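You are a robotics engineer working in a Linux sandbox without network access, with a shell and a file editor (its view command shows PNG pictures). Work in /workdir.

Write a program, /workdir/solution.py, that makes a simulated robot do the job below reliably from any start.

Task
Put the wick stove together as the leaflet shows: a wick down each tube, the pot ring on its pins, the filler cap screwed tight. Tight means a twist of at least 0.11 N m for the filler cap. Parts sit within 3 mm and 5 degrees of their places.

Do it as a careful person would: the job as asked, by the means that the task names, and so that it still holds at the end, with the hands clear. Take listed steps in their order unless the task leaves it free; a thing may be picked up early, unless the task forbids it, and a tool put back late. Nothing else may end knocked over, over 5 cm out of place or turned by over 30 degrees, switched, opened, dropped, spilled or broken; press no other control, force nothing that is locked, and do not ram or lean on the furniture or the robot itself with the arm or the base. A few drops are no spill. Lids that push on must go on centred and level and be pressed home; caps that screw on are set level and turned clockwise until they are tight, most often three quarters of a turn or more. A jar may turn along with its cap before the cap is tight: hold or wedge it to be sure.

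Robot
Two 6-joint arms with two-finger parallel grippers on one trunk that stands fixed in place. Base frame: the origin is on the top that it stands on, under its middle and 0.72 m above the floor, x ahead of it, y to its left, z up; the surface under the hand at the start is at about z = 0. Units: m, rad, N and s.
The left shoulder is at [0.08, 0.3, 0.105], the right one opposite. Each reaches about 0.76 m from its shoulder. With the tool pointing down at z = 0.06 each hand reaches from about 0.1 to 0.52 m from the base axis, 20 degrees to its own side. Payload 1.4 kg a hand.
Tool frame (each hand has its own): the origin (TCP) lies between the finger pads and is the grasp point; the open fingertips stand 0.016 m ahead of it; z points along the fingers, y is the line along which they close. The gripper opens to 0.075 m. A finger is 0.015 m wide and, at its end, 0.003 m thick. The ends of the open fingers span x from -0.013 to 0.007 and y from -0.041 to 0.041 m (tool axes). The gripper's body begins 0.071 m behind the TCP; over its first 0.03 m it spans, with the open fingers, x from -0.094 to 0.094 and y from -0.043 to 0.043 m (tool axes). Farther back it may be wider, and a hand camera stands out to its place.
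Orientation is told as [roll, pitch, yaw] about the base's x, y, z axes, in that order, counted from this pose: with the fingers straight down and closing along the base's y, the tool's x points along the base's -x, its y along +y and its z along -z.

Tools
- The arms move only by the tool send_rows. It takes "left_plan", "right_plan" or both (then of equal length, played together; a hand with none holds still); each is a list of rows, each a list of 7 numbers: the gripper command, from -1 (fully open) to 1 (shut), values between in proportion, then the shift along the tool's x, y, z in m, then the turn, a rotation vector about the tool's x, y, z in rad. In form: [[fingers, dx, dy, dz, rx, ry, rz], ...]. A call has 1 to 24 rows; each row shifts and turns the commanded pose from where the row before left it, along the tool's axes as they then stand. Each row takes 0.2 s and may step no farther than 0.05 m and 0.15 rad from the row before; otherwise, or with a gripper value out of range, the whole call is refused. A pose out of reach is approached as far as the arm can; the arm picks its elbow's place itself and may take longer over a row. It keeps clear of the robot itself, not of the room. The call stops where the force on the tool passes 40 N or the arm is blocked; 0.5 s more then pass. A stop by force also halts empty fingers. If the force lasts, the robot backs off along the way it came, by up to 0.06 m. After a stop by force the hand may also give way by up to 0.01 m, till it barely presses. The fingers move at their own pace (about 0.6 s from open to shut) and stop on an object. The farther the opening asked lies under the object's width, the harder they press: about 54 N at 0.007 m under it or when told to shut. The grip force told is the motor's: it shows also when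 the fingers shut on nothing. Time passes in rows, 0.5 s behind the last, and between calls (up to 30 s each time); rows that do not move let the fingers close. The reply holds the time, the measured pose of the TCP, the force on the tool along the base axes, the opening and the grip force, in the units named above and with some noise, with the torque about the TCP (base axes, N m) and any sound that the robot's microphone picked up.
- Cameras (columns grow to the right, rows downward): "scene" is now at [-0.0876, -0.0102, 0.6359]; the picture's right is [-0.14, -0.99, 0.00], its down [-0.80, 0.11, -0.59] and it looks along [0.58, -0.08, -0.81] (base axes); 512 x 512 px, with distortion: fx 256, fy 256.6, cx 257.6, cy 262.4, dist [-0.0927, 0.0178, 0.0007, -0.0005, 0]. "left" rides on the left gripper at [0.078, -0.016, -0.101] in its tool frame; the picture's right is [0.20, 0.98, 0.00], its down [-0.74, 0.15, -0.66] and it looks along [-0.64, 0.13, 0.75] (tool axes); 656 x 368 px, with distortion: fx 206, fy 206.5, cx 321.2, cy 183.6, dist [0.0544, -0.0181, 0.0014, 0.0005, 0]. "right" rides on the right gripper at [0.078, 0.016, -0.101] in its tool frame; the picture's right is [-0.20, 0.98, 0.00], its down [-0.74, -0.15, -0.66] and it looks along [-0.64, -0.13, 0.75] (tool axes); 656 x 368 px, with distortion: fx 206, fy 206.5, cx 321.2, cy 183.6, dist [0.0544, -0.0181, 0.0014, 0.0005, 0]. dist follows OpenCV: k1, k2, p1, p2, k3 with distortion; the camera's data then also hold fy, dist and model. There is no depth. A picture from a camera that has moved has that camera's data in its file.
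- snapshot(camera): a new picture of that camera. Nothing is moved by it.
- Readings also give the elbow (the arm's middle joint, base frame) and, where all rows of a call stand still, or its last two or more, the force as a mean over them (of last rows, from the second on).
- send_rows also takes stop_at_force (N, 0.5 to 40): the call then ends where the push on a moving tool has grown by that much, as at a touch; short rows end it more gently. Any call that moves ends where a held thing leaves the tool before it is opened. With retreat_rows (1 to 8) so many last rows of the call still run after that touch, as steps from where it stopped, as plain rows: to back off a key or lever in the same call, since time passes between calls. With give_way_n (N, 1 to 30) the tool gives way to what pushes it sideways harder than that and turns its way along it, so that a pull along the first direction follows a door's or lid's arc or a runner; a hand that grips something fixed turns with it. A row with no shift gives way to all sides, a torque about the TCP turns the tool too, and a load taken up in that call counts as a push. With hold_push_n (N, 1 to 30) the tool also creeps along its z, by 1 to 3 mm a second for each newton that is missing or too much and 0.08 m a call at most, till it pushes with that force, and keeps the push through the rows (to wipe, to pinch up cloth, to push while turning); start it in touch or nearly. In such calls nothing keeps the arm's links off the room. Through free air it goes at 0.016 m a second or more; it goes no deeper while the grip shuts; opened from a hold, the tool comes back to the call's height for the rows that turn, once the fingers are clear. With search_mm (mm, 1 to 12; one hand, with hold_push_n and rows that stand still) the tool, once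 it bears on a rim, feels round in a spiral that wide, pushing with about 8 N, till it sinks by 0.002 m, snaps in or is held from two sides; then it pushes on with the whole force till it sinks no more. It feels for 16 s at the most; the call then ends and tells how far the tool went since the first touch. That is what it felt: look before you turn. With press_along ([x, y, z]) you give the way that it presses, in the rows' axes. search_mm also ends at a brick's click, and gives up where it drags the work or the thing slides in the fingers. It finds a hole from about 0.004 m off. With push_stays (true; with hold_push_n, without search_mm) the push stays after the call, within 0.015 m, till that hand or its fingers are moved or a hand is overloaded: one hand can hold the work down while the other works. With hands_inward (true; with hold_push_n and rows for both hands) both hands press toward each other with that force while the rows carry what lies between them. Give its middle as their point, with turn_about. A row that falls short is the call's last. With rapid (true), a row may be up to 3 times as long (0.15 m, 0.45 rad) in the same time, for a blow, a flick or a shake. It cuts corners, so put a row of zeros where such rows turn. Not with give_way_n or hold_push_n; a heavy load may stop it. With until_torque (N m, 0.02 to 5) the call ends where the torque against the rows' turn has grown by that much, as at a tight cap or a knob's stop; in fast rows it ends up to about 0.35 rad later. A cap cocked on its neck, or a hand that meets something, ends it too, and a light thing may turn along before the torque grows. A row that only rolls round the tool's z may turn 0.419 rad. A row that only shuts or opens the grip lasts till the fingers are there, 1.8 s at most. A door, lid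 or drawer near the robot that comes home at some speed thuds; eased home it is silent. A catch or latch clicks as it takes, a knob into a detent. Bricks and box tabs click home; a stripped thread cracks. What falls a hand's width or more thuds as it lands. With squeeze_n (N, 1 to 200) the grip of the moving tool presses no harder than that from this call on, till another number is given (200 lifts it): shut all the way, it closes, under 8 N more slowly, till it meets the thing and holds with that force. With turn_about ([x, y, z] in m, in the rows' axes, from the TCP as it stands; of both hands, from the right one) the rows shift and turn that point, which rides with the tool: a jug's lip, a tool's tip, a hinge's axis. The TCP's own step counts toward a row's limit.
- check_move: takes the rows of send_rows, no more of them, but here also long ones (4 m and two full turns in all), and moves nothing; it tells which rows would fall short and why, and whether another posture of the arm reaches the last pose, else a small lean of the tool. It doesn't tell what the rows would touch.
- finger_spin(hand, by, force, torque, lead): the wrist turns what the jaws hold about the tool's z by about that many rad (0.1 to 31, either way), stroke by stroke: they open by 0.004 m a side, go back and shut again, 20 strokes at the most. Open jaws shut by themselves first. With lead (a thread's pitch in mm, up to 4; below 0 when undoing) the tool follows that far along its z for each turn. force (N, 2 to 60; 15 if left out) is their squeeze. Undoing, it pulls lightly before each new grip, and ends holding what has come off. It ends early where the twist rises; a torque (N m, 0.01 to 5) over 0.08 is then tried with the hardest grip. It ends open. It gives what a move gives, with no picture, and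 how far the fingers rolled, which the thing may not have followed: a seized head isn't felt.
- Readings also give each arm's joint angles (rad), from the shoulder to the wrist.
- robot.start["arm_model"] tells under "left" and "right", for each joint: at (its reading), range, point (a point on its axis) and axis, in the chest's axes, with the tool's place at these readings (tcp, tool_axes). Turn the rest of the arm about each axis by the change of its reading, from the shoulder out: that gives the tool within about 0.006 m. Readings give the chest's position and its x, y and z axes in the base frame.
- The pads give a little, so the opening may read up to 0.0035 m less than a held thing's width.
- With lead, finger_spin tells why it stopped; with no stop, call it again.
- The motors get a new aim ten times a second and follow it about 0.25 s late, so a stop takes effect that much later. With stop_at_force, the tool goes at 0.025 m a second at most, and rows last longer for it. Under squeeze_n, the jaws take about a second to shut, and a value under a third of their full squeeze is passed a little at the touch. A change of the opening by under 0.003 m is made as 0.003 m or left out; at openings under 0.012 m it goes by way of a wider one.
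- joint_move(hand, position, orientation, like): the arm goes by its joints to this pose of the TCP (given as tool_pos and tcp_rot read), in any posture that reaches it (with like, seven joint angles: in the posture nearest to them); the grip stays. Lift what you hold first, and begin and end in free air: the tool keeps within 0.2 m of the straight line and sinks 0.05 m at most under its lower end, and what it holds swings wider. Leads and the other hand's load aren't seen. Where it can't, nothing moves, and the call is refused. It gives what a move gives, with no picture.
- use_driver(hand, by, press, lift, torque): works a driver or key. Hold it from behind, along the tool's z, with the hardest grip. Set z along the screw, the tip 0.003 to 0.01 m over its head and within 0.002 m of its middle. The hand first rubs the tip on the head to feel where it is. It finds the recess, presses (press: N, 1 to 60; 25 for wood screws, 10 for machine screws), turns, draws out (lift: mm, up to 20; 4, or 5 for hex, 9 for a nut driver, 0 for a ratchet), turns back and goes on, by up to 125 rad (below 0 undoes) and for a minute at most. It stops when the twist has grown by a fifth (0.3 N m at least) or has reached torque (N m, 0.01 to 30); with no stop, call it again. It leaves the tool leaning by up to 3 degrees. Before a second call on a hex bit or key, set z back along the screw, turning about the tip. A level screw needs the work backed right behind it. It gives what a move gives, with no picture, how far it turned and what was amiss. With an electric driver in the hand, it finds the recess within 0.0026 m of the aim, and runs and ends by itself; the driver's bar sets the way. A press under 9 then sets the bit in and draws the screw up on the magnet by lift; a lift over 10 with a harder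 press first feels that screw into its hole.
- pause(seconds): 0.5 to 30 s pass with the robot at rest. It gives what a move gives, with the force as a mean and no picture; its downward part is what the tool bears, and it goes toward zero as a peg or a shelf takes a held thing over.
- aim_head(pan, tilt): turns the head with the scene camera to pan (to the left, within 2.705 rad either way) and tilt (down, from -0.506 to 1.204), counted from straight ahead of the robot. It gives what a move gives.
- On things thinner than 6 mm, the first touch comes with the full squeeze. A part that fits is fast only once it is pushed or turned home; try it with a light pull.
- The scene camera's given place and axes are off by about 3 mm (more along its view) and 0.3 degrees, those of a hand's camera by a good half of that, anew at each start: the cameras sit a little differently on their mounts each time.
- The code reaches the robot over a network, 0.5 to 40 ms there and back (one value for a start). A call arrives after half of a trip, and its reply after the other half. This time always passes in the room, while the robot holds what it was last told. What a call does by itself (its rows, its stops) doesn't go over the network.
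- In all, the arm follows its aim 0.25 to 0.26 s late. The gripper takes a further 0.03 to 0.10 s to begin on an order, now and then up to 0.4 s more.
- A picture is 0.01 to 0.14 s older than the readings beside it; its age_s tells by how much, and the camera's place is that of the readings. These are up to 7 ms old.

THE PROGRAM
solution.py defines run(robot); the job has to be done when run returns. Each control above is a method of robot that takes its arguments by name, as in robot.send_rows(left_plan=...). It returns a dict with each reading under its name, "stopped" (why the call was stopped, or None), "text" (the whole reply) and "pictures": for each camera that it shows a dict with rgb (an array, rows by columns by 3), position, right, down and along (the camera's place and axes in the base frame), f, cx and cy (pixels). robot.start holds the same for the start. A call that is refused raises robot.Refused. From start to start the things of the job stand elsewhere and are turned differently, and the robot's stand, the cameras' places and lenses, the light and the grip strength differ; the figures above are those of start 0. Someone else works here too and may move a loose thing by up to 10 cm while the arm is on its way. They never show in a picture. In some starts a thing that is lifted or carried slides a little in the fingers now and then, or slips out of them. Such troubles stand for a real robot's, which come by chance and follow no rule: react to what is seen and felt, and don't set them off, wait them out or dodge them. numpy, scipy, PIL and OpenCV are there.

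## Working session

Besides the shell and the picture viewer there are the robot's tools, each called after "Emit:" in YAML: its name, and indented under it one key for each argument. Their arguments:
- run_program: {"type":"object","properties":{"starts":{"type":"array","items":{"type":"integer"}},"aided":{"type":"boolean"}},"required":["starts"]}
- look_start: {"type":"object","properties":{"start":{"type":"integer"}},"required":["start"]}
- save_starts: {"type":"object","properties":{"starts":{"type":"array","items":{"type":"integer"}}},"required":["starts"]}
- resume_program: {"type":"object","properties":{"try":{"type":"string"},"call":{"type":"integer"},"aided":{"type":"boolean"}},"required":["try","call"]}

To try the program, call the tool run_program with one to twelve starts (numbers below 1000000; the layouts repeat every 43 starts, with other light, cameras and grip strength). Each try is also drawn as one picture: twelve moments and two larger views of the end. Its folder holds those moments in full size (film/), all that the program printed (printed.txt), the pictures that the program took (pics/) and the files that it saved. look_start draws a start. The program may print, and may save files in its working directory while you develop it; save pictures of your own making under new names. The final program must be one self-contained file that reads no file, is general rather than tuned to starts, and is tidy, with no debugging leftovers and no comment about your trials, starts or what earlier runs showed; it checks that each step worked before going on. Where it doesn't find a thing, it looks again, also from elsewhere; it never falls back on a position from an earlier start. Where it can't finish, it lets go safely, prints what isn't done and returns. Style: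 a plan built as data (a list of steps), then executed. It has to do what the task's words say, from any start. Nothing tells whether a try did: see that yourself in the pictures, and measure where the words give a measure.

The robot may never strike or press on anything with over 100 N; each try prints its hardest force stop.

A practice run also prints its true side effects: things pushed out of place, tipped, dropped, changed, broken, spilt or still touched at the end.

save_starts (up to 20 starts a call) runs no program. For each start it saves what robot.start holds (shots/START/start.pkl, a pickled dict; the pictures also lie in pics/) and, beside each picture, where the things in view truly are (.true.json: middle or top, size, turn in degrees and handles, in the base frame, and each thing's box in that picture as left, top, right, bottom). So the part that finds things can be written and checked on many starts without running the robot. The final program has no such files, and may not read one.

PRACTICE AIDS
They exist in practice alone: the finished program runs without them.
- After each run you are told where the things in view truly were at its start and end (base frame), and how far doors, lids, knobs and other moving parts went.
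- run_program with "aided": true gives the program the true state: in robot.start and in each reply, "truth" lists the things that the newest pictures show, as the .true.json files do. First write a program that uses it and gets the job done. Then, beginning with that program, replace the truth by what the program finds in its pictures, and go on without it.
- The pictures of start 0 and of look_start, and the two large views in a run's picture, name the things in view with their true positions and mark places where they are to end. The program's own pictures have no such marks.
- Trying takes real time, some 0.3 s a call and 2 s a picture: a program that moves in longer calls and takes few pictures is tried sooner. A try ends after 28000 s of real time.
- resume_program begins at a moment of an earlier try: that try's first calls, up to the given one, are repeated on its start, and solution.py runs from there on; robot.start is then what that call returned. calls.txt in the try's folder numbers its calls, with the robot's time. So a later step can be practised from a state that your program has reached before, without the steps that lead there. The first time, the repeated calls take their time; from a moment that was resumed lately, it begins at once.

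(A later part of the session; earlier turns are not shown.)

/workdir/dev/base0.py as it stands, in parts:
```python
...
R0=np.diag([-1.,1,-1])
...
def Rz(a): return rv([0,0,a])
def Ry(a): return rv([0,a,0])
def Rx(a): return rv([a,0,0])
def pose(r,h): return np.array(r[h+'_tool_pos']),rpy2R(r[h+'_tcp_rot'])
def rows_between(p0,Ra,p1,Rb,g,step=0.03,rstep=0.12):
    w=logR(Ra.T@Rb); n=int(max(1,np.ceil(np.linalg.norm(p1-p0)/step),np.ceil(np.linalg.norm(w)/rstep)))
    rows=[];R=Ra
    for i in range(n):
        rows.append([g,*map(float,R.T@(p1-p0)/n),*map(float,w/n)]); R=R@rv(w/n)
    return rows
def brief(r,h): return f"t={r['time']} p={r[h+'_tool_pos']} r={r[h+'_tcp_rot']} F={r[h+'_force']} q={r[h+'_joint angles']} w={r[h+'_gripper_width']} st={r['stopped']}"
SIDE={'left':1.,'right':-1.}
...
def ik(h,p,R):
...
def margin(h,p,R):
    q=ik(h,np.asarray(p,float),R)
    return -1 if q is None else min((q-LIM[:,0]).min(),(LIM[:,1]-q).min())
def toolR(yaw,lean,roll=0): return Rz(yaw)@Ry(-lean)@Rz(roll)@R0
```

```bash
cd /workdir; cat >> dev/base0.py <<'E'
def fk(h,q):
    s=SIDE[h]; A=Rz(-s*q[0]); th=q[1]+q[2]+q[3]-np.pi
    S=np.array([0.06,0.3*s,0.105])+A@[0.02,0,0]
    E=S+A@Ry(q[1])@[0,0,0.264]; J=E+A@Ry(q[1]+q[2]-np.pi/2)@[0.245,0,0.06]
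    W=J+A@Ry(th)@[0,0,-0.074]
    R=A@Ry(th)@Rx(s*(q[4]-np.pi/2))@Rz(s*q[5])@R0
    return W+0.1663*R[:,2]+0.044*R[:,0],R
class Mover:
    def __init__(s,robot):
        s.robot=robot; s.r=robot.start; s.cmd={h:pose(s.r,h) for h in SIDE}; s.g={h:-1 for h in SIDE}; s.log=[]
    def send(s,h,rows,**k):
        for i in range(0,len(rows),24):
            s.r=s.robot.send_rows(**{h+'_plan':rows[i:i+24]},**k)
            if s.r['stopped']: print('STOP',s.r['stopped']); break
        return s.r
    def line(s,h,p,R,**k):
        p=np.array(p,float); p0,Ra=s.cmd[h]
        r=s.send(h,rows_between(p0,Ra,p,R,s.g[h]),**k); s.cmd[h]=(p,R); return r
    def joint(s,h,p,R):
        p=np.array(p,float); p0,Ra=s.cmd[h]; q0=ik(h,p0,Ra); q1=ik(h,p,R)
        assert margin(h,p,R)>0,(h,p,q1)
        n=int(np.abs(q1-q0).max()/0.09)+1; rows=[]
        for i in range(1,n+1):
            pi,Ri=fk(h,q0+(q1-q0)*i/n); rows+=rows_between(p0,Ra,pi,Ri,s.g[h],0.045,0.14); p0,Ra=pi,Ri
        r=s.send(h,rows); s.cmd[h]=(p,R); return r
    def snap(s,c):
        r=s.robot.pause(seconds=0.5); s.r=r
        o=s.robot.snapshot(camera=c); 
        s.log.append(dict(cam=c,pic=o['pictures'][c],r={k:v for k,v in r.items() if k not in('pictures',)},truth=o.get('truth'),cmd=dict(s.cmd))); return o['pictures'][c]
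    def save(s): pickle.dump(s.log,open('log.pkl','wb'))
E
cat > dev/t.py <<'E'
import sys; sys.path.insert(0,'dev')
from base0 import *
np.set_printoptions(precision=3,suppress=True,linewidth=200)
for h in SIDE:
    p=np.array([0.4,0.1,0.2]);R=toolR(-0.5*SIDE[h],0.8,0.4); print(fk(h,ik(h,p,R))[0],np.abs(fk(h,ik(h,p,R))[1]-R).max())
for s in range(46):
    d=pickle.load(open(f'shots/{s}/start.pkl','rb')); o=[]
    for c in ['left','right','scene']:
        P=d['pictures'][c]; g=cv2.cvtColor(P['rgb'],cv2.COLOR_RGB2GRAY).astype(np.float32)
        m=np.hypot(cv2.Sobel(g,5,1,0),cv2.Sobel(g,5,0,1)); g2=cv2.GaussianBlur(g,(0,0),1.5); m2=np.hypot(cv2.Sobel(g2,5,1,0),cv2.Sobel(g2,5,0,1))
        o.append(f"{c[0]} sharp {np.percentile(m,99.5)/np.percentile(m2,99.5):.2f} mean {g.mean():3.0f} f {P['f']:.0f} {P['rgb'].shape[:2]}")
    p,R=pose(d,'left'); P=d['pictures']['left']
    print(s,*o,R.T@(P['position']-p),R.T@P['along'],d['pictures']['scene']['position'])
E
python3 dev/t.py
```

```text
[0.4 0.1 0.2] 2.220446049250313e-16
[0.4 0.1 0.2] 3.3306690738754696e-16
0 l sharp 1.67 mean  89 f 206 (368, 656) r sharp 1.49 mean  84 f 206 (368, 656) s sharp 2.06 mean 152 f 256 (512, 512) [ 0.077 -0.016 -0.101] [-0.643  0.132  0.754] [-0.088 -0.01   0.636]
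1 l sharp 1.75 mean  93 f 206 (368, 656) r sharp 1.55 mean 101 f 206 (368, 656) s sharp 2.21 mean 116 f 308 (512, 512) [ 0.077 -0.017 -0.101] [-0.644  0.134  0.754] [-0.088  0.013  0.636]
2 l sharp 1.48 mean  87 f 206 (368, 656) r sharp 1.75 mean  85 f 206 (368, 656) s sharp 1.95 mean 147 f 289 (512, 512) [ 0.077 -0.016 -0.101] [-0.643  0.132  0.755] [-0.088 -0.002  0.635]
3 l sharp 1.72 mean  99 f 206 (368, 656) r sharp 1.85 mean 108 f 206 (368, 656) s sharp 1.81 mean 111 f 302 (512, 512) [ 0.076 -0.016 -0.101] [-0.643  0.132  0.754] [-0.092  0.003  0.629]
4 l sharp 1.91 mean  80 f 206 (368, 656) r sharp 1.87 mean 105 f 206 (368, 656) s sharp 1.76 mean 163 f 240 (512, 512) [ 0.078 -0.017 -0.101] [-0.644  0.134  0.753] [-0.093  0.01   0.63 ]
5 l sharp 1.85 mean  92 f 206 (368, 656) r sharp 1.65 mean 102 f 206 (368, 656) s sharp 2.17 mean 150 f 256 (512, 512) [ 0.078 -0.017 -0.101] [-0.643  0.133  0.755] [-0.089 -0.007  0.633]
6 l sharp 1.53 mean  87 f 206 (368, 656) r sharp 1.62 mean  97 f 206 (368, 656) s sharp 1.82 mean 137 f 286 (512, 512) [ 0.078 -0.017 -0.101] [-0.642  0.132  0.755] [-0.089 -0.003  0.633]
7 l sharp 1.84 mean  89 f 206 (368, 656) r sharp 1.75 mean 107 f 206 (368, 656) s sharp 2.18 mean 133 f 290 (512, 512) [ 0.077 -0.016 -0.1  ] [-0.644  0.135  0.753] [-0.091  0.009  0.631]
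8 l sharp 1.96 mean  92 f 206 (368, 656) r sharp 1.78 mean 112 f 206 (368, 656) s sharp 1.77 mean 138 f 239 (512, 512) [ 0.077 -0.017 -0.101] [-0.643  0.133  0.754] [-0.087  0.015  0.638]
9 l sharp 1.67 mean 100 f 206 (368, 656) r sharp 1.72 mean 125 f 206 (368, 656) s sharp 1.77 mean 137 f 242 (512, 512) [ 0.079 -0.016 -0.101] [-0.643  0.134  0.754] [-0.093  0.014  0.63 ]
10 l sharp 1.49 mean  94 f 206 (368, 656) r sharp 1.68 mean  99 f 206 (368, 656) s sharp 1.78 mean 136 f 295 (512, 512) [ 0.077 -0.016 -0.101] [-0.643  0.133  0.754] [-0.094 -0.008  0.626]
11 l sharp 1.59 mean  98 f 206 (368, 656) r sharp 1.58 mean 101 f 206 (368, 656) s sharp 1.86 mean 137 f 282 (512, 512) [ 0.077 -0.016 -0.101] [-0.644  0.135  0.753] [-0.092 -0.013  0.632]
12 l sharp 1.57 mean 103 f 206 (368, 656) r sharp 1.64 mean 141 f 206 (368, 656) s sharp 1.93 mean 140 f 292 (512, 512) [ 0.077 -0.016 -0.1  ] [-0.643  0.132  0.754] [-0.089  0.011  0.634]
13 l sharp 1.47 mean 107 f 206 (368, 656) r sharp 1.53 mean 107 f 206 (368, 656) s sharp 1.91 mean 113 f 259 (512, 512) [ 0.078 -0.015 -0.101] [-0.643  0.133  0.754] [-0.087  0.005  0.636]
14 l sharp 1.70 mean 100 f 206 (368, 656) r sharp 1.70 mean 103 f 206 (368, 656) s sharp 1.85 mean 154 f 238 (512, 512) [ 0.077 -0.017 -0.101] [-0.641  0.135  0.755] [-0.096 -0.014  0.628]
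15 l sharp 1.73 mean  84 f 206 (368, 656) r sharp 1.79 mean 119 f 206 (368, 656) s sharp 1.86 mean 148 f 303 (512, 512) [ 0.076 -0.016 -0.101] [-0.643  0.131  0.755] [-0.091  0.015  0.633]
16 l sharp 1.44 mean 100 f 206 (368, 656) r sharp 1.71 mean  90 f 206 (368, 656) s sharp 2.14 mean 143 f 254 (512, 512) [ 0.077 -0.016 -0.101] [-0.643  0.134  0.754] [-0.095  0.001  0.627]
17 l sharp 1.67 mean  86 f 206 (368, 656) r sharp 1.85 mean 100 f 206 (368, 656) s sharp 1.86 mean 123 f 283 (512, 512) [ 0.077 -0.015 -0.101] [-0.643  0.134  0.754] [-0.086  0.016  0.639]
18 l sharp 1.70 mean  97 f 206 (368, 656) r sharp 1.65 mean 110 f 206 (368, 656) s sharp 2.03 mean 145 f 246 (512, 512) [ 0.077 -0.017 -0.101] [-0.642  0.134  0.754] [-0.082  0.002  0.643]
19 l sharp 1.45 mean  76 f 206 (368, 656) r sharp 1.60 mean  98 f 206 (368, 656) s sharp 2.19 mean 129 f 307 (512, 512) [ 0.079 -0.016 -0.101] [-0.643  0.133  0.754] [-0.084  0.005  0.64 ]
20 l sharp 1.67 mean  88 f 206 (368, 656) r sharp 1.78 mean 103 f 206 (368, 656) s sharp 2.14 mean 151 f 249 (512, 512) [ 0.079 -0.015 -0.1  ] [-0.642  0.134  0.755] [-0.09   0.007  0.632]
21 l sharp 1.61 mean 111 f 206 (368, 656) r sharp 1.64 mean 107 f 206 (368, 656) s sharp 1.90 mean 128 f 294 (512, 512) [ 0.077 -0.015 -0.101] [-0.643  0.134  0.754] [-0.091  0.003  0.631]
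22 l sharp 1.57 mean 111 f 206 (368, 656) r sharp 1.77 mean 107 f 206 (368, 656) s sharp 2.11 mean 137 f 295 (512, 512) [ 0.077 -0.017 -0.101] [-0.643  0.133  0.754] [-0.092  0.011  0.631]
23 l sharp 1.84 mean  95 f 206 (368, 656) r sharp 1.60 mean  99 f 206 (368, 656) s sharp 1.97 mean 124 f 292 (512, 512) [ 0.077 -0.017 -0.101] [-0.643  0.134  0.754] [-0.089 -0.001  0.633]
24 l sharp 1.68 mean  91 f 206 (368, 656) r sharp 1.73 mean 134 f 206 (368, 656) s sharp 2.08 mean 160 f 268 (512, 512) [ 0.078 -0.015 -0.101] [-0.642  0.133  0.755] [-0.086  0.016  0.639]
25 l sharp 1.57 mean  97 f 206 (368, 656) r sharp 1.67 mean 103 f 206 (368, 656) s sharp 2.05 mean 163 f 262 (512, 512) [ 0.077 -0.017 -0.101] [-0.643  0.132  0.755] [-0.086 -0.007  0.637]
26 l sharp 1.61 mean  91 f 206 (368, 656) r sharp 1.45 mean 109 f 206 (368, 656) s sharp 1.75 mean 160 f 233 (512, 512) [ 0.078 -0.017 -0.101] [-0.643  0.133  0.754] [-0.09   0.004  0.632]
27 l sharp 1.72 mean  86 f 206 (368, 656) r sharp 1.53 mean  98 f 206 (368, 656) s sharp 2.04 mean 143 f 231 (512, 512) [ 0.078 -0.016 -0.101] [-0.643  0.134  0.754] [-0.088  0.006  0.634]
28 l sharp 1.63 mean  98 f 206 (368, 656) r sharp 1.63 mean  88 f 206 (368, 656) s sharp 1.83 mean 144 f 272 (512, 512) [ 0.079 -0.016 -0.101] [-0.643  0.132  0.754] [-0.086 -0.006  0.637]
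29 l sharp 1.69 mean  94 f 206 (368, 656) r sharp 1.39 mean  91 f 206 (368, 656) s sharp 1.99 mean 143 f 279 (512, 512) [ 0.076 -0.016 -0.101] [-0.643  0.132  0.754] [-0.087 -0.005  0.635]
30 l sharp 1.69 mean  95 f 206 (368, 656) r sharp 2.02 mean 102 f 206 (368, 656) s sharp 1.77 mean 170 f 234 (512, 512) [ 0.077 -0.015 -0.1  ] [-0.644  0.133  0.753] [-0.087  0.003  0.635]
31 l sharp 1.56 mean  82 f 206 (368, 656) r sharp 1.67 mean  91 f 206 (368, 656) s sharp 2.10 mean 167 f 228 (512, 512) [ 0.078 -0.016 -0.101] [-0.646  0.132  0.752] [-0.094 -0.004  0.628]
32 l sharp 1.67 mean  82 f 206 (368, 656) r sharp 1.93 mean  89 f 206 (368, 656) s sharp 2.18 mean 119 f 299 (512, 512) [ 0.077 -0.015 -0.101] [-0.644  0.132  0.754] [-0.085 -0.002  0.638]
33 l sharp 1.45 mean  94 f 206 (368, 656) r sharp 1.64 mean 102 f 206 (368, 656) s sharp 1.87 mean 134 f 264 (512, 512) [ 0.079 -0.016 -0.101] [-0.643  0.134  0.754] [-0.089  0.011  0.635]
34 l sharp 1.89 mean  82 f 206 (368, 656) r sharp 1.78 mean 116 f 206 (368, 656) s sharp 2.16 mean 140 f 275 (512, 512) [ 0.077 -0.016 -0.101] [-0.643  0.133  0.754] [-0.093  0.014  0.631]
35 l sharp 1.68 mean  94 f 206 (368, 656) r sharp 1.77 mean 115 f 206 (368, 656) s sharp 1.81 mean 131 f 254 (512, 512) [ 0.077 -0.017 -0.101] [-0.642  0.133  0.755] [-0.082  0.019  0.646]
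36 l sharp 1.53 mean  95 f 206 (368, 656) r sharp 1.86 mean 121 f 206 (368, 656) s sharp 2.16 mean 150 f 242 (512, 512) [ 0.078 -0.017 -0.101] [-0.642  0.133  0.755] [-0.092  0.012  0.631]
37 l sharp 1.46 mean  79 f 206 (368, 656) r sharp 1.72 mean  93 f 206 (368, 656) s sharp 2.03 mean 126 f 284 (512, 512) [ 0.077 -0.016 -0.101] [-0.643  0.132  0.754] [-0.086  0.001  0.636]
38 l sharp 1.77 mean  84 f 206 (368, 656) r sharp 1.84 mean 120 f 206 (368, 656) s sharp 1.90 mean 142 f 256 (512, 512) [ 0.077 -0.017 -0.101] [-0.644  0.132  0.754] [-0.086  0.007  0.637]
39 l sharp 1.78 mean  89 f 206 (368, 656) r sharp 1.71 mean 111 f 206 (368, 656) s sharp 2.16 mean 124 f 270 (512, 512) [ 0.078 -0.016 -0.101] [-0.644  0.133  0.753] [-0.085  0.015  0.641]
40 l sharp 1.56 mean 103 f 206 (368, 656) r sharp 1.88 mean  88 f 206 (368, 656) s sharp 1.81 mean 125 f 260 (512, 512) [ 0.077 -0.015 -0.101] [-0.643  0.134  0.754] [-0.083 -0.001  0.641]
41 l sharp 1.53 mean  85 f 206 (368, 656) r sharp 1.61 mean 113 f 206 (368, 656) s sharp 1.78 mean 145 f 229 (512, 512) [ 0.079 -0.016 -0.101] [-0.643  0.133  0.755] [-0.086  0.011  0.638]
42 l sharp 1.59 mean  87 f 206 (368, 656) r sharp 1.58 mean 101 f 206 (368, 656) s sharp 1.85 mean 139 f 293 (512, 512) [ 0.077 -0.015 -0.1  ] [-0.645  0.135  0.752] [-0.094 -0.009  0.628]
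43 l sharp 1.62 mean  90 f 206 (368, 656) r sharp 1.44 mean  95 f 206 (368, 656) s sharp 1.89 mean 140 f 242 (512, 512) [ 0.077 -0.017 -0.101] [-0.643  0.132  0.754] [-0.088 -0.011  0.635]
44 l sharp 1.63 mean  96 f 206 (368, 656) r sharp 1.50 mean 107 f 206 (368, 656) s sharp 1.94 mean 125 f 259 (512, 512) [ 0.079 -0.015 -0.101] [-0.644  0.135  0.753] [-0.095  0.015  0.628]
45 l sharp 1.61 mean  81 f 206 (368, 656) r sharp 1.83 mean 104 f 206 (368, 656) s sharp 1.75 mean 153 f 230 (512, 512) [ 0.077 -0.016 -0.101] [-0.642  0.133  0.755] [-0.086  0.     0.636]
```

```bash
cd /workdir; cat > dev/survey.py <<'E'
def look_pose(h,X,D,yaw,lean,roll,ang=0.33):
    R=toolR(yaw,lean,roll); C=np.array([0.078,-0.016*SIDE[h],-0.101])
    d=np.array([-np.sin(ang),0.08*SIDE[h],np.cos(ang)])
    return np.array(X)-R@(C+D*d),R
def bearing(h,X): return np.arctan2(X[1]-0.3*SIDE[h],X[0]-0.06)
def plan_views(things):
    T={}
    for o in things: T.setdefault(o['name'],o)
    tank=np.array(T['stove tank']['centre'])+[0,0.0205,0]
    V={'left':[],'right':[]}
    for h in SIDE:
        b=bearing(h,tank)
        for dy,lean,roll,D,z in [(0,0.45,0,0.24,0.1),(0.4,0.5,0,0.22,0.1),(-0.4,0.5,0,0.22,0.1),(0,0.4,0.7,0.22,0.1),(0,0.4,-0.7,0.22,0.1),(0,0.5,1.5,0.22,0.1),(0,0.5,-1.5,0.22,0.1),(0,0.8,0,0.26,0.14),(0.3,0.9,0,0.26,0.14),(-0.3,0.9,0,0.26,0.14),(0,0.6,0,0.3,0.12)]:
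            V[h].append(look_pose(h,[tank[0],tank[1],z+0.03],D,b+dy,lean,roll))
    for h,n in [('left','waxed wick'),('left','inner sleeve'),('left','outer sleeve'),('left','wind shield'),('right','pot ring'),('right','filler cap'),('right','flame spreader'),('right','neck')]:
        X=np.array(T[n]['centre']) if n!='neck' else tank+[0,-0.13,-0.04]
        if n=='waxed wick': X=X+[0.04,-0.02,0]
        b=bearing(h,X); D={'filler cap':0.13,'flame spreader':0.14,'waxed wick':0.18,'neck':0.15}.get(n,0.2)
        for dy,lean,roll in [(0,0.3,0),(0,0.3,1.2),(0,0.3,-1.2),(0,0.65,0)]:
            V[h].append(look_pose(h,X,D,b+dy,lean,roll))
    return V
def run(robot):
    m=Mover(robot); V=plan_views(robot.start['truth'])
    for h in SIDE:
        home=(np.array([0.36,0.3*SIDE[h],0.26]),toolR(0,0.6))
        m.line(h,m.cmd[h][0]+[0,0,0.05],toolR(0,0.3)); m.joint(h,*home)
    for h in SIDE:
        home=(np.array([0.36,0.3*SIDE[h],0.26]),toolR(0,0.6))
        for k,(p,R) in enumerate(V[h]):
            if margin(h,p,R)<0.02: print('skip',h,k,p); continue
            if k>=11: m.joint(h,*home)
            m.joint(h,p,R); m.snap(h); print(h,k,len(m.log)-1,brief(m.r,h))
        m.joint(h,*home)
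    m.snap('scene'); m.save()
E
cat dev/base0.py dev/survey.py > solution.py; python3 -c "
from solution import *
import json
np.set_printoptions(precision=3,suppress=True,linewidth=200)
V=plan_views(json.load(open('shots/4/pics/000_scene.true.json'))['things'])
for h in V:
  for k,(p,R) in enumerate(V[h]): print(h,k,p,p+R@[0.078,0,-0.101],round(margin(h,p,R),2))
"
```

```text
left 0 [0.272 0.113 0.244] [0.185 0.187 0.301] 0.2
left 1 [0.271 0.092 0.227] [0.16  0.128 0.278] 0.26
left 2 [0.293 0.12  0.227] [0.242 0.224 0.278] 0.27
left 3 [0.29  0.105 0.231] [0.186 0.129 0.301] 0.21
left 4 [0.283 0.1   0.23 ] [0.244 0.2   0.3  ] 0.21
left 5 [0.282 0.117 0.225] [0.191 0.093 0.311] 0.37
left 6 [0.271 0.109 0.223] [0.282 0.202 0.309] 0.37
left 7 [0.23  0.147 0.267] [0.134 0.23  0.281] 0.42
left 8 [0.206 0.122 0.255] [0.089 0.173 0.257] 0.42
left 9 [0.249 0.177 0.255] [0.181 0.285 0.257] 0.43
left 10 [0.22  0.151 0.29 ] [0.128 0.231 0.329] 0.11
left 11 [0.338 0.277 0.116] [0.235 0.286 0.189] 0.54
left 12 [0.327 0.295 0.112] [0.264 0.228 0.2  ] 0.56
left 13 [0.326 0.258 0.113] [0.276 0.336 0.201] 0.56
left 14 [0.314 0.279 0.111] [0.191 0.29  0.144] 0.71
left 15 [0.483 0.231 0.141] [0.38  0.248 0.215] 0.31
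left 16 [0.477 0.245 0.139] [0.409 0.182 0.227] 0.41
left 17 [0.473 0.22  0.139] [0.428 0.301 0.227] 0.41
left 18 [0.454 0.236 0.131] [0.332 0.256 0.164] 0.93
left 19 [0.262 0.382 0.143] [0.165 0.343 0.217] 0.39
left 20 [0.249 0.39  0.141] [0.224 0.302 0.229] 0.38
left 21 [0.259 0.368 0.141] [0.179 0.413 0.229] 0.38
left 22 [0.234 0.371 0.133] [0.12  0.324 0.166] 0.62
left 23 [0.529 0.403 0.128] [0.427 0.381 0.202] 0.15
left 24 [0.518 0.413 0.126] [0.478 0.33  0.214] 0.35
left 25 [0.524 0.389 0.126] [0.453 0.448 0.214] 0.35
left 26 [0.5   0.397 0.118] [0.38  0.37  0.151] 0.95
right 0 [0.282 0.036 0.244] [ 0.218 -0.059  0.301] 0.11
right 1 [0.305 0.035 0.227] [ 0.283 -0.08   0.278] 0.2
right 2 [0.276 0.056 0.227] [ 0.178 -0.008  0.278] 0.19
right 3 [0.289 0.051 0.23 ] [ 0.278 -0.055  0.3  ] 0.09
right 4 [0.297 0.048 0.231] [ 0.203 -0.002  0.301] 0.08
right 5 [0.28  0.04  0.223] [ 0.315 -0.048  0.309] 0.42
right 6 [0.293 0.035 0.225] [0.199 0.034 0.311] 0.41
right 7 [ 0.251 -0.008  0.267] [ 0.18  -0.113  0.281] 0.6
right 8 [ 0.277 -0.032  0.255] [ 0.24  -0.154  0.257] 0.7
right 9 [0.221 0.009 0.255] [ 0.121 -0.071  0.257] 0.69
right 10 [ 0.242 -0.015  0.29 ] [ 0.174 -0.116  0.329] 0.2
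right 11 [ 0.407 -0.238  0.127] [ 0.304 -0.257  0.201] 0.48
right 12 [ 0.397 -0.228  0.125] [ 0.353 -0.309  0.213] 0.54
right 13 [ 0.401 -0.252  0.125] [ 0.332 -0.19   0.213] 0.54
right 14 [ 0.378 -0.244  0.117] [ 0.256 -0.265  0.15 ] 0.91
right 15 [ 0.323 -0.302  0.056] [ 0.218 -0.304  0.129] 0.78
right 16 [ 0.306 -0.265  0.05 ] [ 0.25  -0.339  0.139] 0.71
right 17 [ 0.296 -0.332  0.047] [ 0.239 -0.26   0.135] 0.68
right 18 [ 0.31  -0.302  0.063] [ 0.187 -0.304  0.096] 0.52
right 19 [ 0.219 -0.165  0.068] [ 0.141 -0.234  0.141] 0.68
right 20 [ 0.185 -0.15   0.063] [ 0.191 -0.243  0.151] 0.61
right 21 [ 0.219 -0.202  0.06 ] [ 0.128 -0.185  0.148] 0.59
right 22 [ 0.207 -0.175  0.073] [ 0.115 -0.257  0.106] 0.45
right 23 [ 0.329 -0.042  0.119] [ 0.255 -0.115  0.192] 0.5
right 24 [ 0.298 -0.031  0.114] [ 0.308 -0.123  0.202] 0.57
right 25 [ 0.331 -0.075  0.112] [ 0.24  -0.063  0.2  ] 0.58
right 26 [ 0.317 -0.054  0.121] [ 0.229 -0.14   0.155] 0.97
```

```bash
cd /workdir; sed -i "s/'neck':0.15/'neck':0.19/; s/'filler cap':0.13/'filler cap':0.14/" dev/survey.py; cat dev/base0.py dev/survey.py > solution.py
```

```text
(no output)
```

Emit:
run_program:
  starts: [4]
  aided: true

```text
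start 4: the program ran to its end; ended at 317 s after 206 calls; force stops 0; side effects: none; picture: runs/006_start4/film.png
truly, at the start (base frame, m): waxed wick middle [0.3, 0.295, 0.044], turned -90.0 degrees; waxed wick middle [0.34, 0.295, 0.044], turned -90.0 degrees; waxed wick middle [0.38, 0.295, 0.044], turned -90.0 degrees; waxed wick middle [0.3, 0.255, 0.044], turned -90.0 degrees; waxed wick middle [0.34, 0.255, 0.044], turned -90.0 degrees; waxed wick middle [0.38, 0.255, 0.044], turned -90.0 degrees; inner sleeve middle [0.496, 0.229, 0.053], turned 21.0 degrees; outer sleeve middle [0.274, 0.387, 0.055], turned -179.0 degrees; wind shield middle [0.542, 0.406, 0.04], turned -2.0 degrees; flame spreader middle [0.199, -0.176, 0.028], turned -128.0 degrees; pot ring middle [0.42, -0.236, 0.039], turned -90.0 degrees; filler cap middle [0.295, -0.297, 0.024], turned -68.0 degrees; wick board middle [0.36, 0.07, 0.022], turned -90.0 degrees; stove tank middle [0.315, 0.059, 0.111], turned -90.0 degrees; wick stove leaflet middle [0.628, -0.19, 0.133], turned -90.0 degrees
truly, at the end (base frame, m): inner sleeve middle [0.496, 0.229, 0.053], turned 21.0 degrees; outer sleeve middle [0.333, 0.39, 0.055], turned -180.0 degrees; wind shield middle [0.542, 0.406, 0.04], turned -2.0 degrees; flame spreader middle [0.199, -0.176, 0.028], turned -128.0 degrees; pot ring middle [0.42, -0.236, 0.039], turned -90.0 degrees; filler cap middle [0.295, -0.297, 0.024], turned -68.0 degrees; stove tank middle [0.313, 0.06, 0.111], turned -91.0 degrees; wick board middle [0.36, 0.07, 0.022], turned -90.0 degrees; wick stove leaflet middle [0.628, -0.19, 0.133], turned -90.0 degrees
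=0.075 st=None
right 13 40 t=219.7 p=[0.4015, -0.2517, 0.1252] r=[0.279, -0.113, -1.037] F=[-0.3, -0.3, 0.6] q=[0.009, 0.08, 0.0, 1.765, 0.998, 1.527, 1.037] w=0.075 st=None
right 14 41 t=225.8 p=[0.3788, -0.2437, 0.1169] r=[0.002, -0.648, 0.178] F=[1.5, -1.3, 1.0] q=[0.173, -0.216, 0.0, 2.138, 0.572, 1.567, -0.003] w=0.075 st=None
right 15 42 t=231.1 p=[0.3174, -0.2999, 0.062] r=[-0.002, -0.298, 0.012] F=[1.2, -1.0, 0.1] q=[0.0, -0.136, 0.0, 2.196, 0.784, 1.569, -0.012] w=0.075 st=None
right 16 43 t=236.8 p=[0.3003, -0.2672, 0.0588] r=[-0.277, -0.113, 1.222] F=[0.5, -0.7, 0.2] q=[0.339, -0.25, 0.0, 2.33, 0.777, 1.66, -0.88] w=0.075 st=None
right 17 44 t=242.9 p=[0.298, -0.3208, 0.0604] r=[0.316, -0.096, -1.181] F=[2.5, 3.2, 1.5] q=[-0.321, -0.281, 0.0, 2.356, 0.764, 1.436, 0.864] w=0.0749 st=None
right 18 45 t=249.4 p=[0.3029, -0.3017, 0.0687] r=[-0.003, -0.646, 0.012] F=[0.8, -0.7, 0.7] q=[-0.01, -0.536, 0.0, 2.525, 0.504, 1.56, -0.017] w=0.075 st=None
right 19 46 t=255.9 p=[0.2205, -0.1646, 0.0682] r=[-0.002, -0.295, 0.736] F=[1.2, 0.5, 0.0] q=[0.7, -0.333, 0.0, 2.318, 0.862, 1.562, -0.033] w=0.075 st=None
STOP stopped in row 2 (right hand): the arm was blocked (forearm on something outside); the commanded pose is now the measured one
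right 20 47 t=265.9 p=[0.1961, -0.1543, 0.0667] r=[-0.265, -0.108, 1.847] F=[0.2, 0.5, -1.0] q=[1.072, -0.414, 0.0, 2.402, 0.89, 1.684, -0.775] w=0.075 st=None
right 21 48 t=275.9 p=[0.2255, -0.211, 0.065] r=[0.272, -0.1, -0.579] F=[0.4, 0.7, 0.5] q=[0.218, -0.473, 0.0, 2.442, 0.908, 1.45, 0.801] w=0.075 st=None
STOP stopped in row 11 (right hand): the arm was blocked (forearm on something outside); the commanded pose is now the measured one
right 22 49 t=282.3 p=[0.2669, -0.2053, 0.1408] r=[0.016, -0.611, 0.407] F=[0.9, -1.0, -0.6] q=[0.421, -0.578, 0.0, 2.243, 0.864, 1.562, 0.01] w=0.075 st=None
right 23 50 t=288.8 p=[0.3902, -0.1103, 0.2083] r=[0.011, -0.278, 0.499] F=[0.4, 0.1, -0.2] q=[0.517, 0.422, 0.0, 0.956, 1.485, 1.566, 0.017] w=0.075 st=None
right 24 51 t=297.7 p=[0.3767, -0.1011, 0.2081] r=[-0.259, -0.112, 1.716] F=[0.1, 0.0, -0.1] q=[0.677, 0.269, 0.0, 1.203, 1.393, 1.607, -1.028] w=0.075 st=None
right 25 52 t=307.0 p=[0.3906, -0.1291, 0.2035] r=[0.264, -0.092, -0.705] F=[0.3, -0.6, 0.2] q=[0.353, 0.253, 0.0, 1.244, 1.372, 1.522, 1.052] w=0.075 st=None
right 26 53 t=313.3 p=[0.3705, -0.1237, 0.2003] r=[0.016, -0.623, 0.491] F=[0.1, -0.3, -0.2] q=[0.513, -0.054, 0.0, 1.655, 0.916, 1.569, 0.017] w=0.075 st=None
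```

```bash
cd /workdir; ls runs/006_start4; grep -n -B1 -A1 STOP runs/006_start4/printed.txt | cut -c1-220; python3 -c "
import pickle,sys
from PIL import Image, ImageDraw
L=pickle.load(open('runs/006_start4/log.pkl','rb'))
prev=None
for i,l in enumerate(L):
    t={o['name']:(o['centre'],o['yaw']) for o in l['truth']}
    cur=(t.get('stove tank'),t.get('outer sleeve'))
    if cur!=prev: print(i,cur)
    prev=cur
"
cat > dev/ml.py <<'E'
import pickle,sys
from PIL import Image, ImageDraw
def show(L,idx,out='view/a.png',cols=2,scale=1.2,crop=None):
    ims=[]
    for i in idx:
        im=Image.fromarray(L[i]['pic']['rgb'])
        if crop: im=im.crop(crop)
        im=im.resize((int(im.width*scale),int(im.height*scale)),Image.BICUBIC); ImageDraw.Draw(im).text((3,3),str(i),fill=(255,255,0)); ims.append(im)
    w=max(i.width for i in ims);h=max(i.height for i in ims)
    W=Image.new('RGB',(w*cols,h*((len(ims)+cols-1)//cols)))
    for k,i in enumerate(ims): W.paste(i,((k%cols)*w,(k//cols)*h))
    W.save(out)
if __name__=='__main__':
    L=pickle.load(open(sys.argv[1]+'/log.pkl','rb'))
    show(L,eval(sys.argv[2]),cols=int(sys.argv[3]),scale=float(sys.argv[4]),crop=eval(sys.argv[5]) if len(sys.argv)>5 else None)
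E
python3 dev/ml.py runs/006_start4 "[0,3,5,7,9,27,32,35]" 2 1.5 "(70,0,590,280)"
```

```text
calls.txt
film
film.png
log.pkl
pics
printed.txt
solution.py
47-right 19 46 t=255.9 p=[0.2205, -0.1646, 0.0682] r=[-0.002, -0.295, 0.736] F=[1.2, 0.5, 0.0] q=[0.7, -0.333, 0.0, 2.318, 0.862, 1.562, -0.033] w=0.075 st=None
48:STOP stopped in row 2 (right hand): the arm was blocked (forearm on something outside); the commanded pose is now the measured one
49-right 20 47 t=265.9 p=[0.1961, -0.1543, 0.0667] r=[-0.265, -0.108, 1.847] F=[0.2, 0.5, -1.0] q=[1.072, -0.414, 0.0, 2.402, 0.89, 1.684, -0.775] w=0.075 st=None
50-right 21 48 t=275.9 p=[0.2255, -0.211, 0.065] r=[0.272, -0.1, -0.579] F=[0.4, 0.7, 0.5] q=[0.218, -0.473, 0.0, 2.442, 0.908, 1.45, 0.801] w=0.075 st=None
51:STOP stopped in row 11 (right hand): the arm was blocked (forearm on something outside); the commanded pose is now the measured one
52-right 22 49 t=282.3 p=[0.2669, -0.2053, 0.1408] r=[0.016, -0.611, 0.407] F=[0.9, -1.0, -0.6] q=[0.421, -0.578, 0.0, 2.243, 0.864, 1.562, 0.01] w=0.075 st=None
0 (([0.315, 0.059, 0.111], -90.0), ([0.274, 0.387, 0.055], -179.0))
14 (([0.315, 0.06, 0.111], -89.0), ([0.274, 0.387, 0.055], -179.0))
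19 (([0.315, 0.06, 0.111], -89.0), ([0.333, 0.39, 0.055], -180.0))
33 (([0.313, 0.06, 0.111], -91.0), ([0.333, 0.39, 0.055], -180.0))
```

View /workdir/view/a.png

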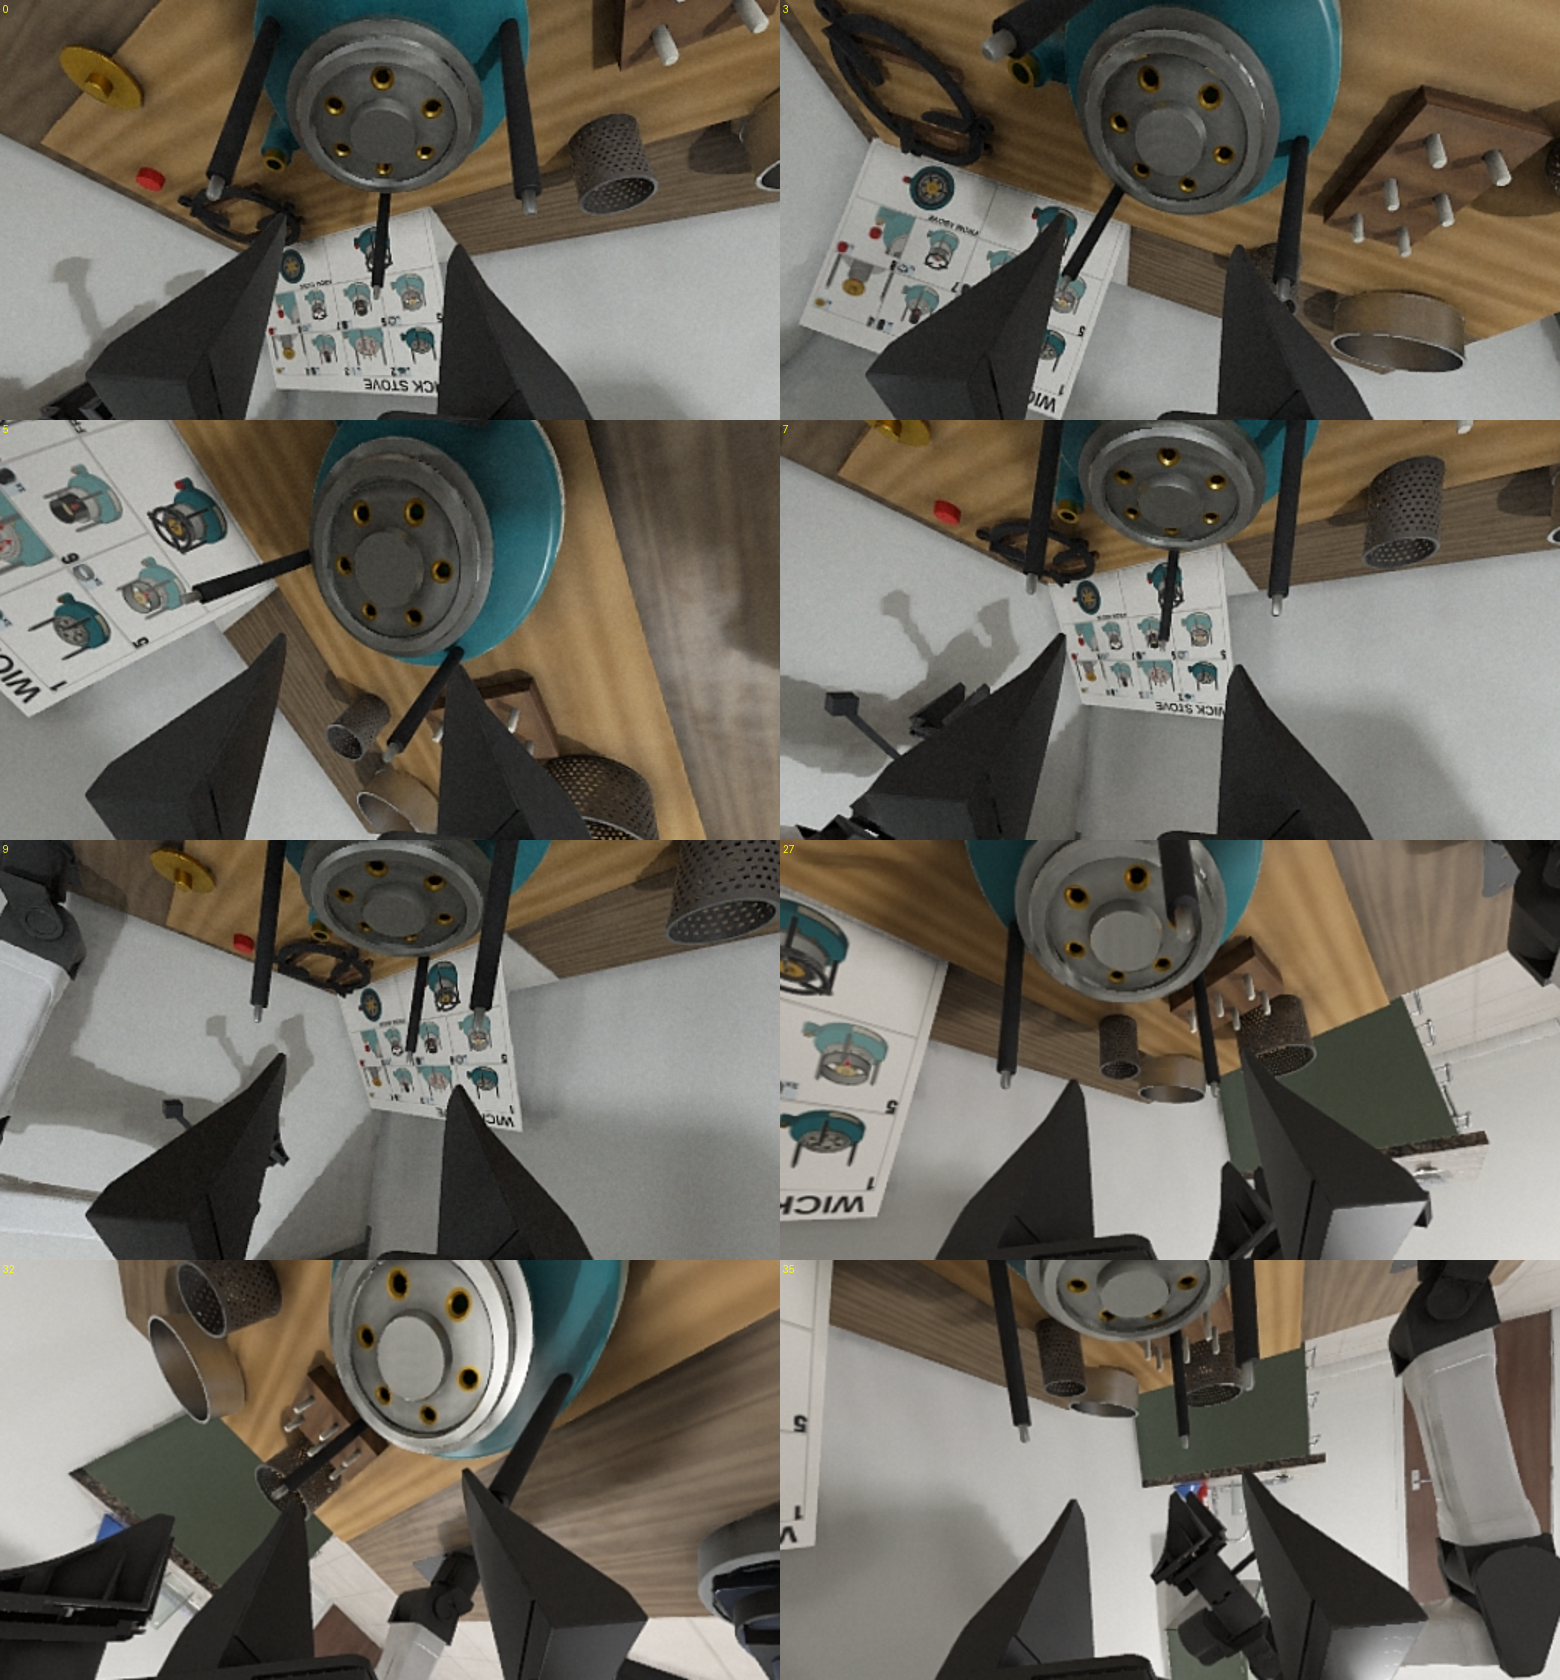

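```bash
cd /workdir; python3 dev/ml.py runs/006_start4 "[11,14,15,18,19,22,23,26]" 2 1.5 "(70,0,590,280)"; cp view/a.png view/b.png; python3 dev/ml.py runs/006_start4 "[38,41,42,45,46,49,50,53]" 2 1.5 "(70,0,590,280)"
```

```text
(no output)
```

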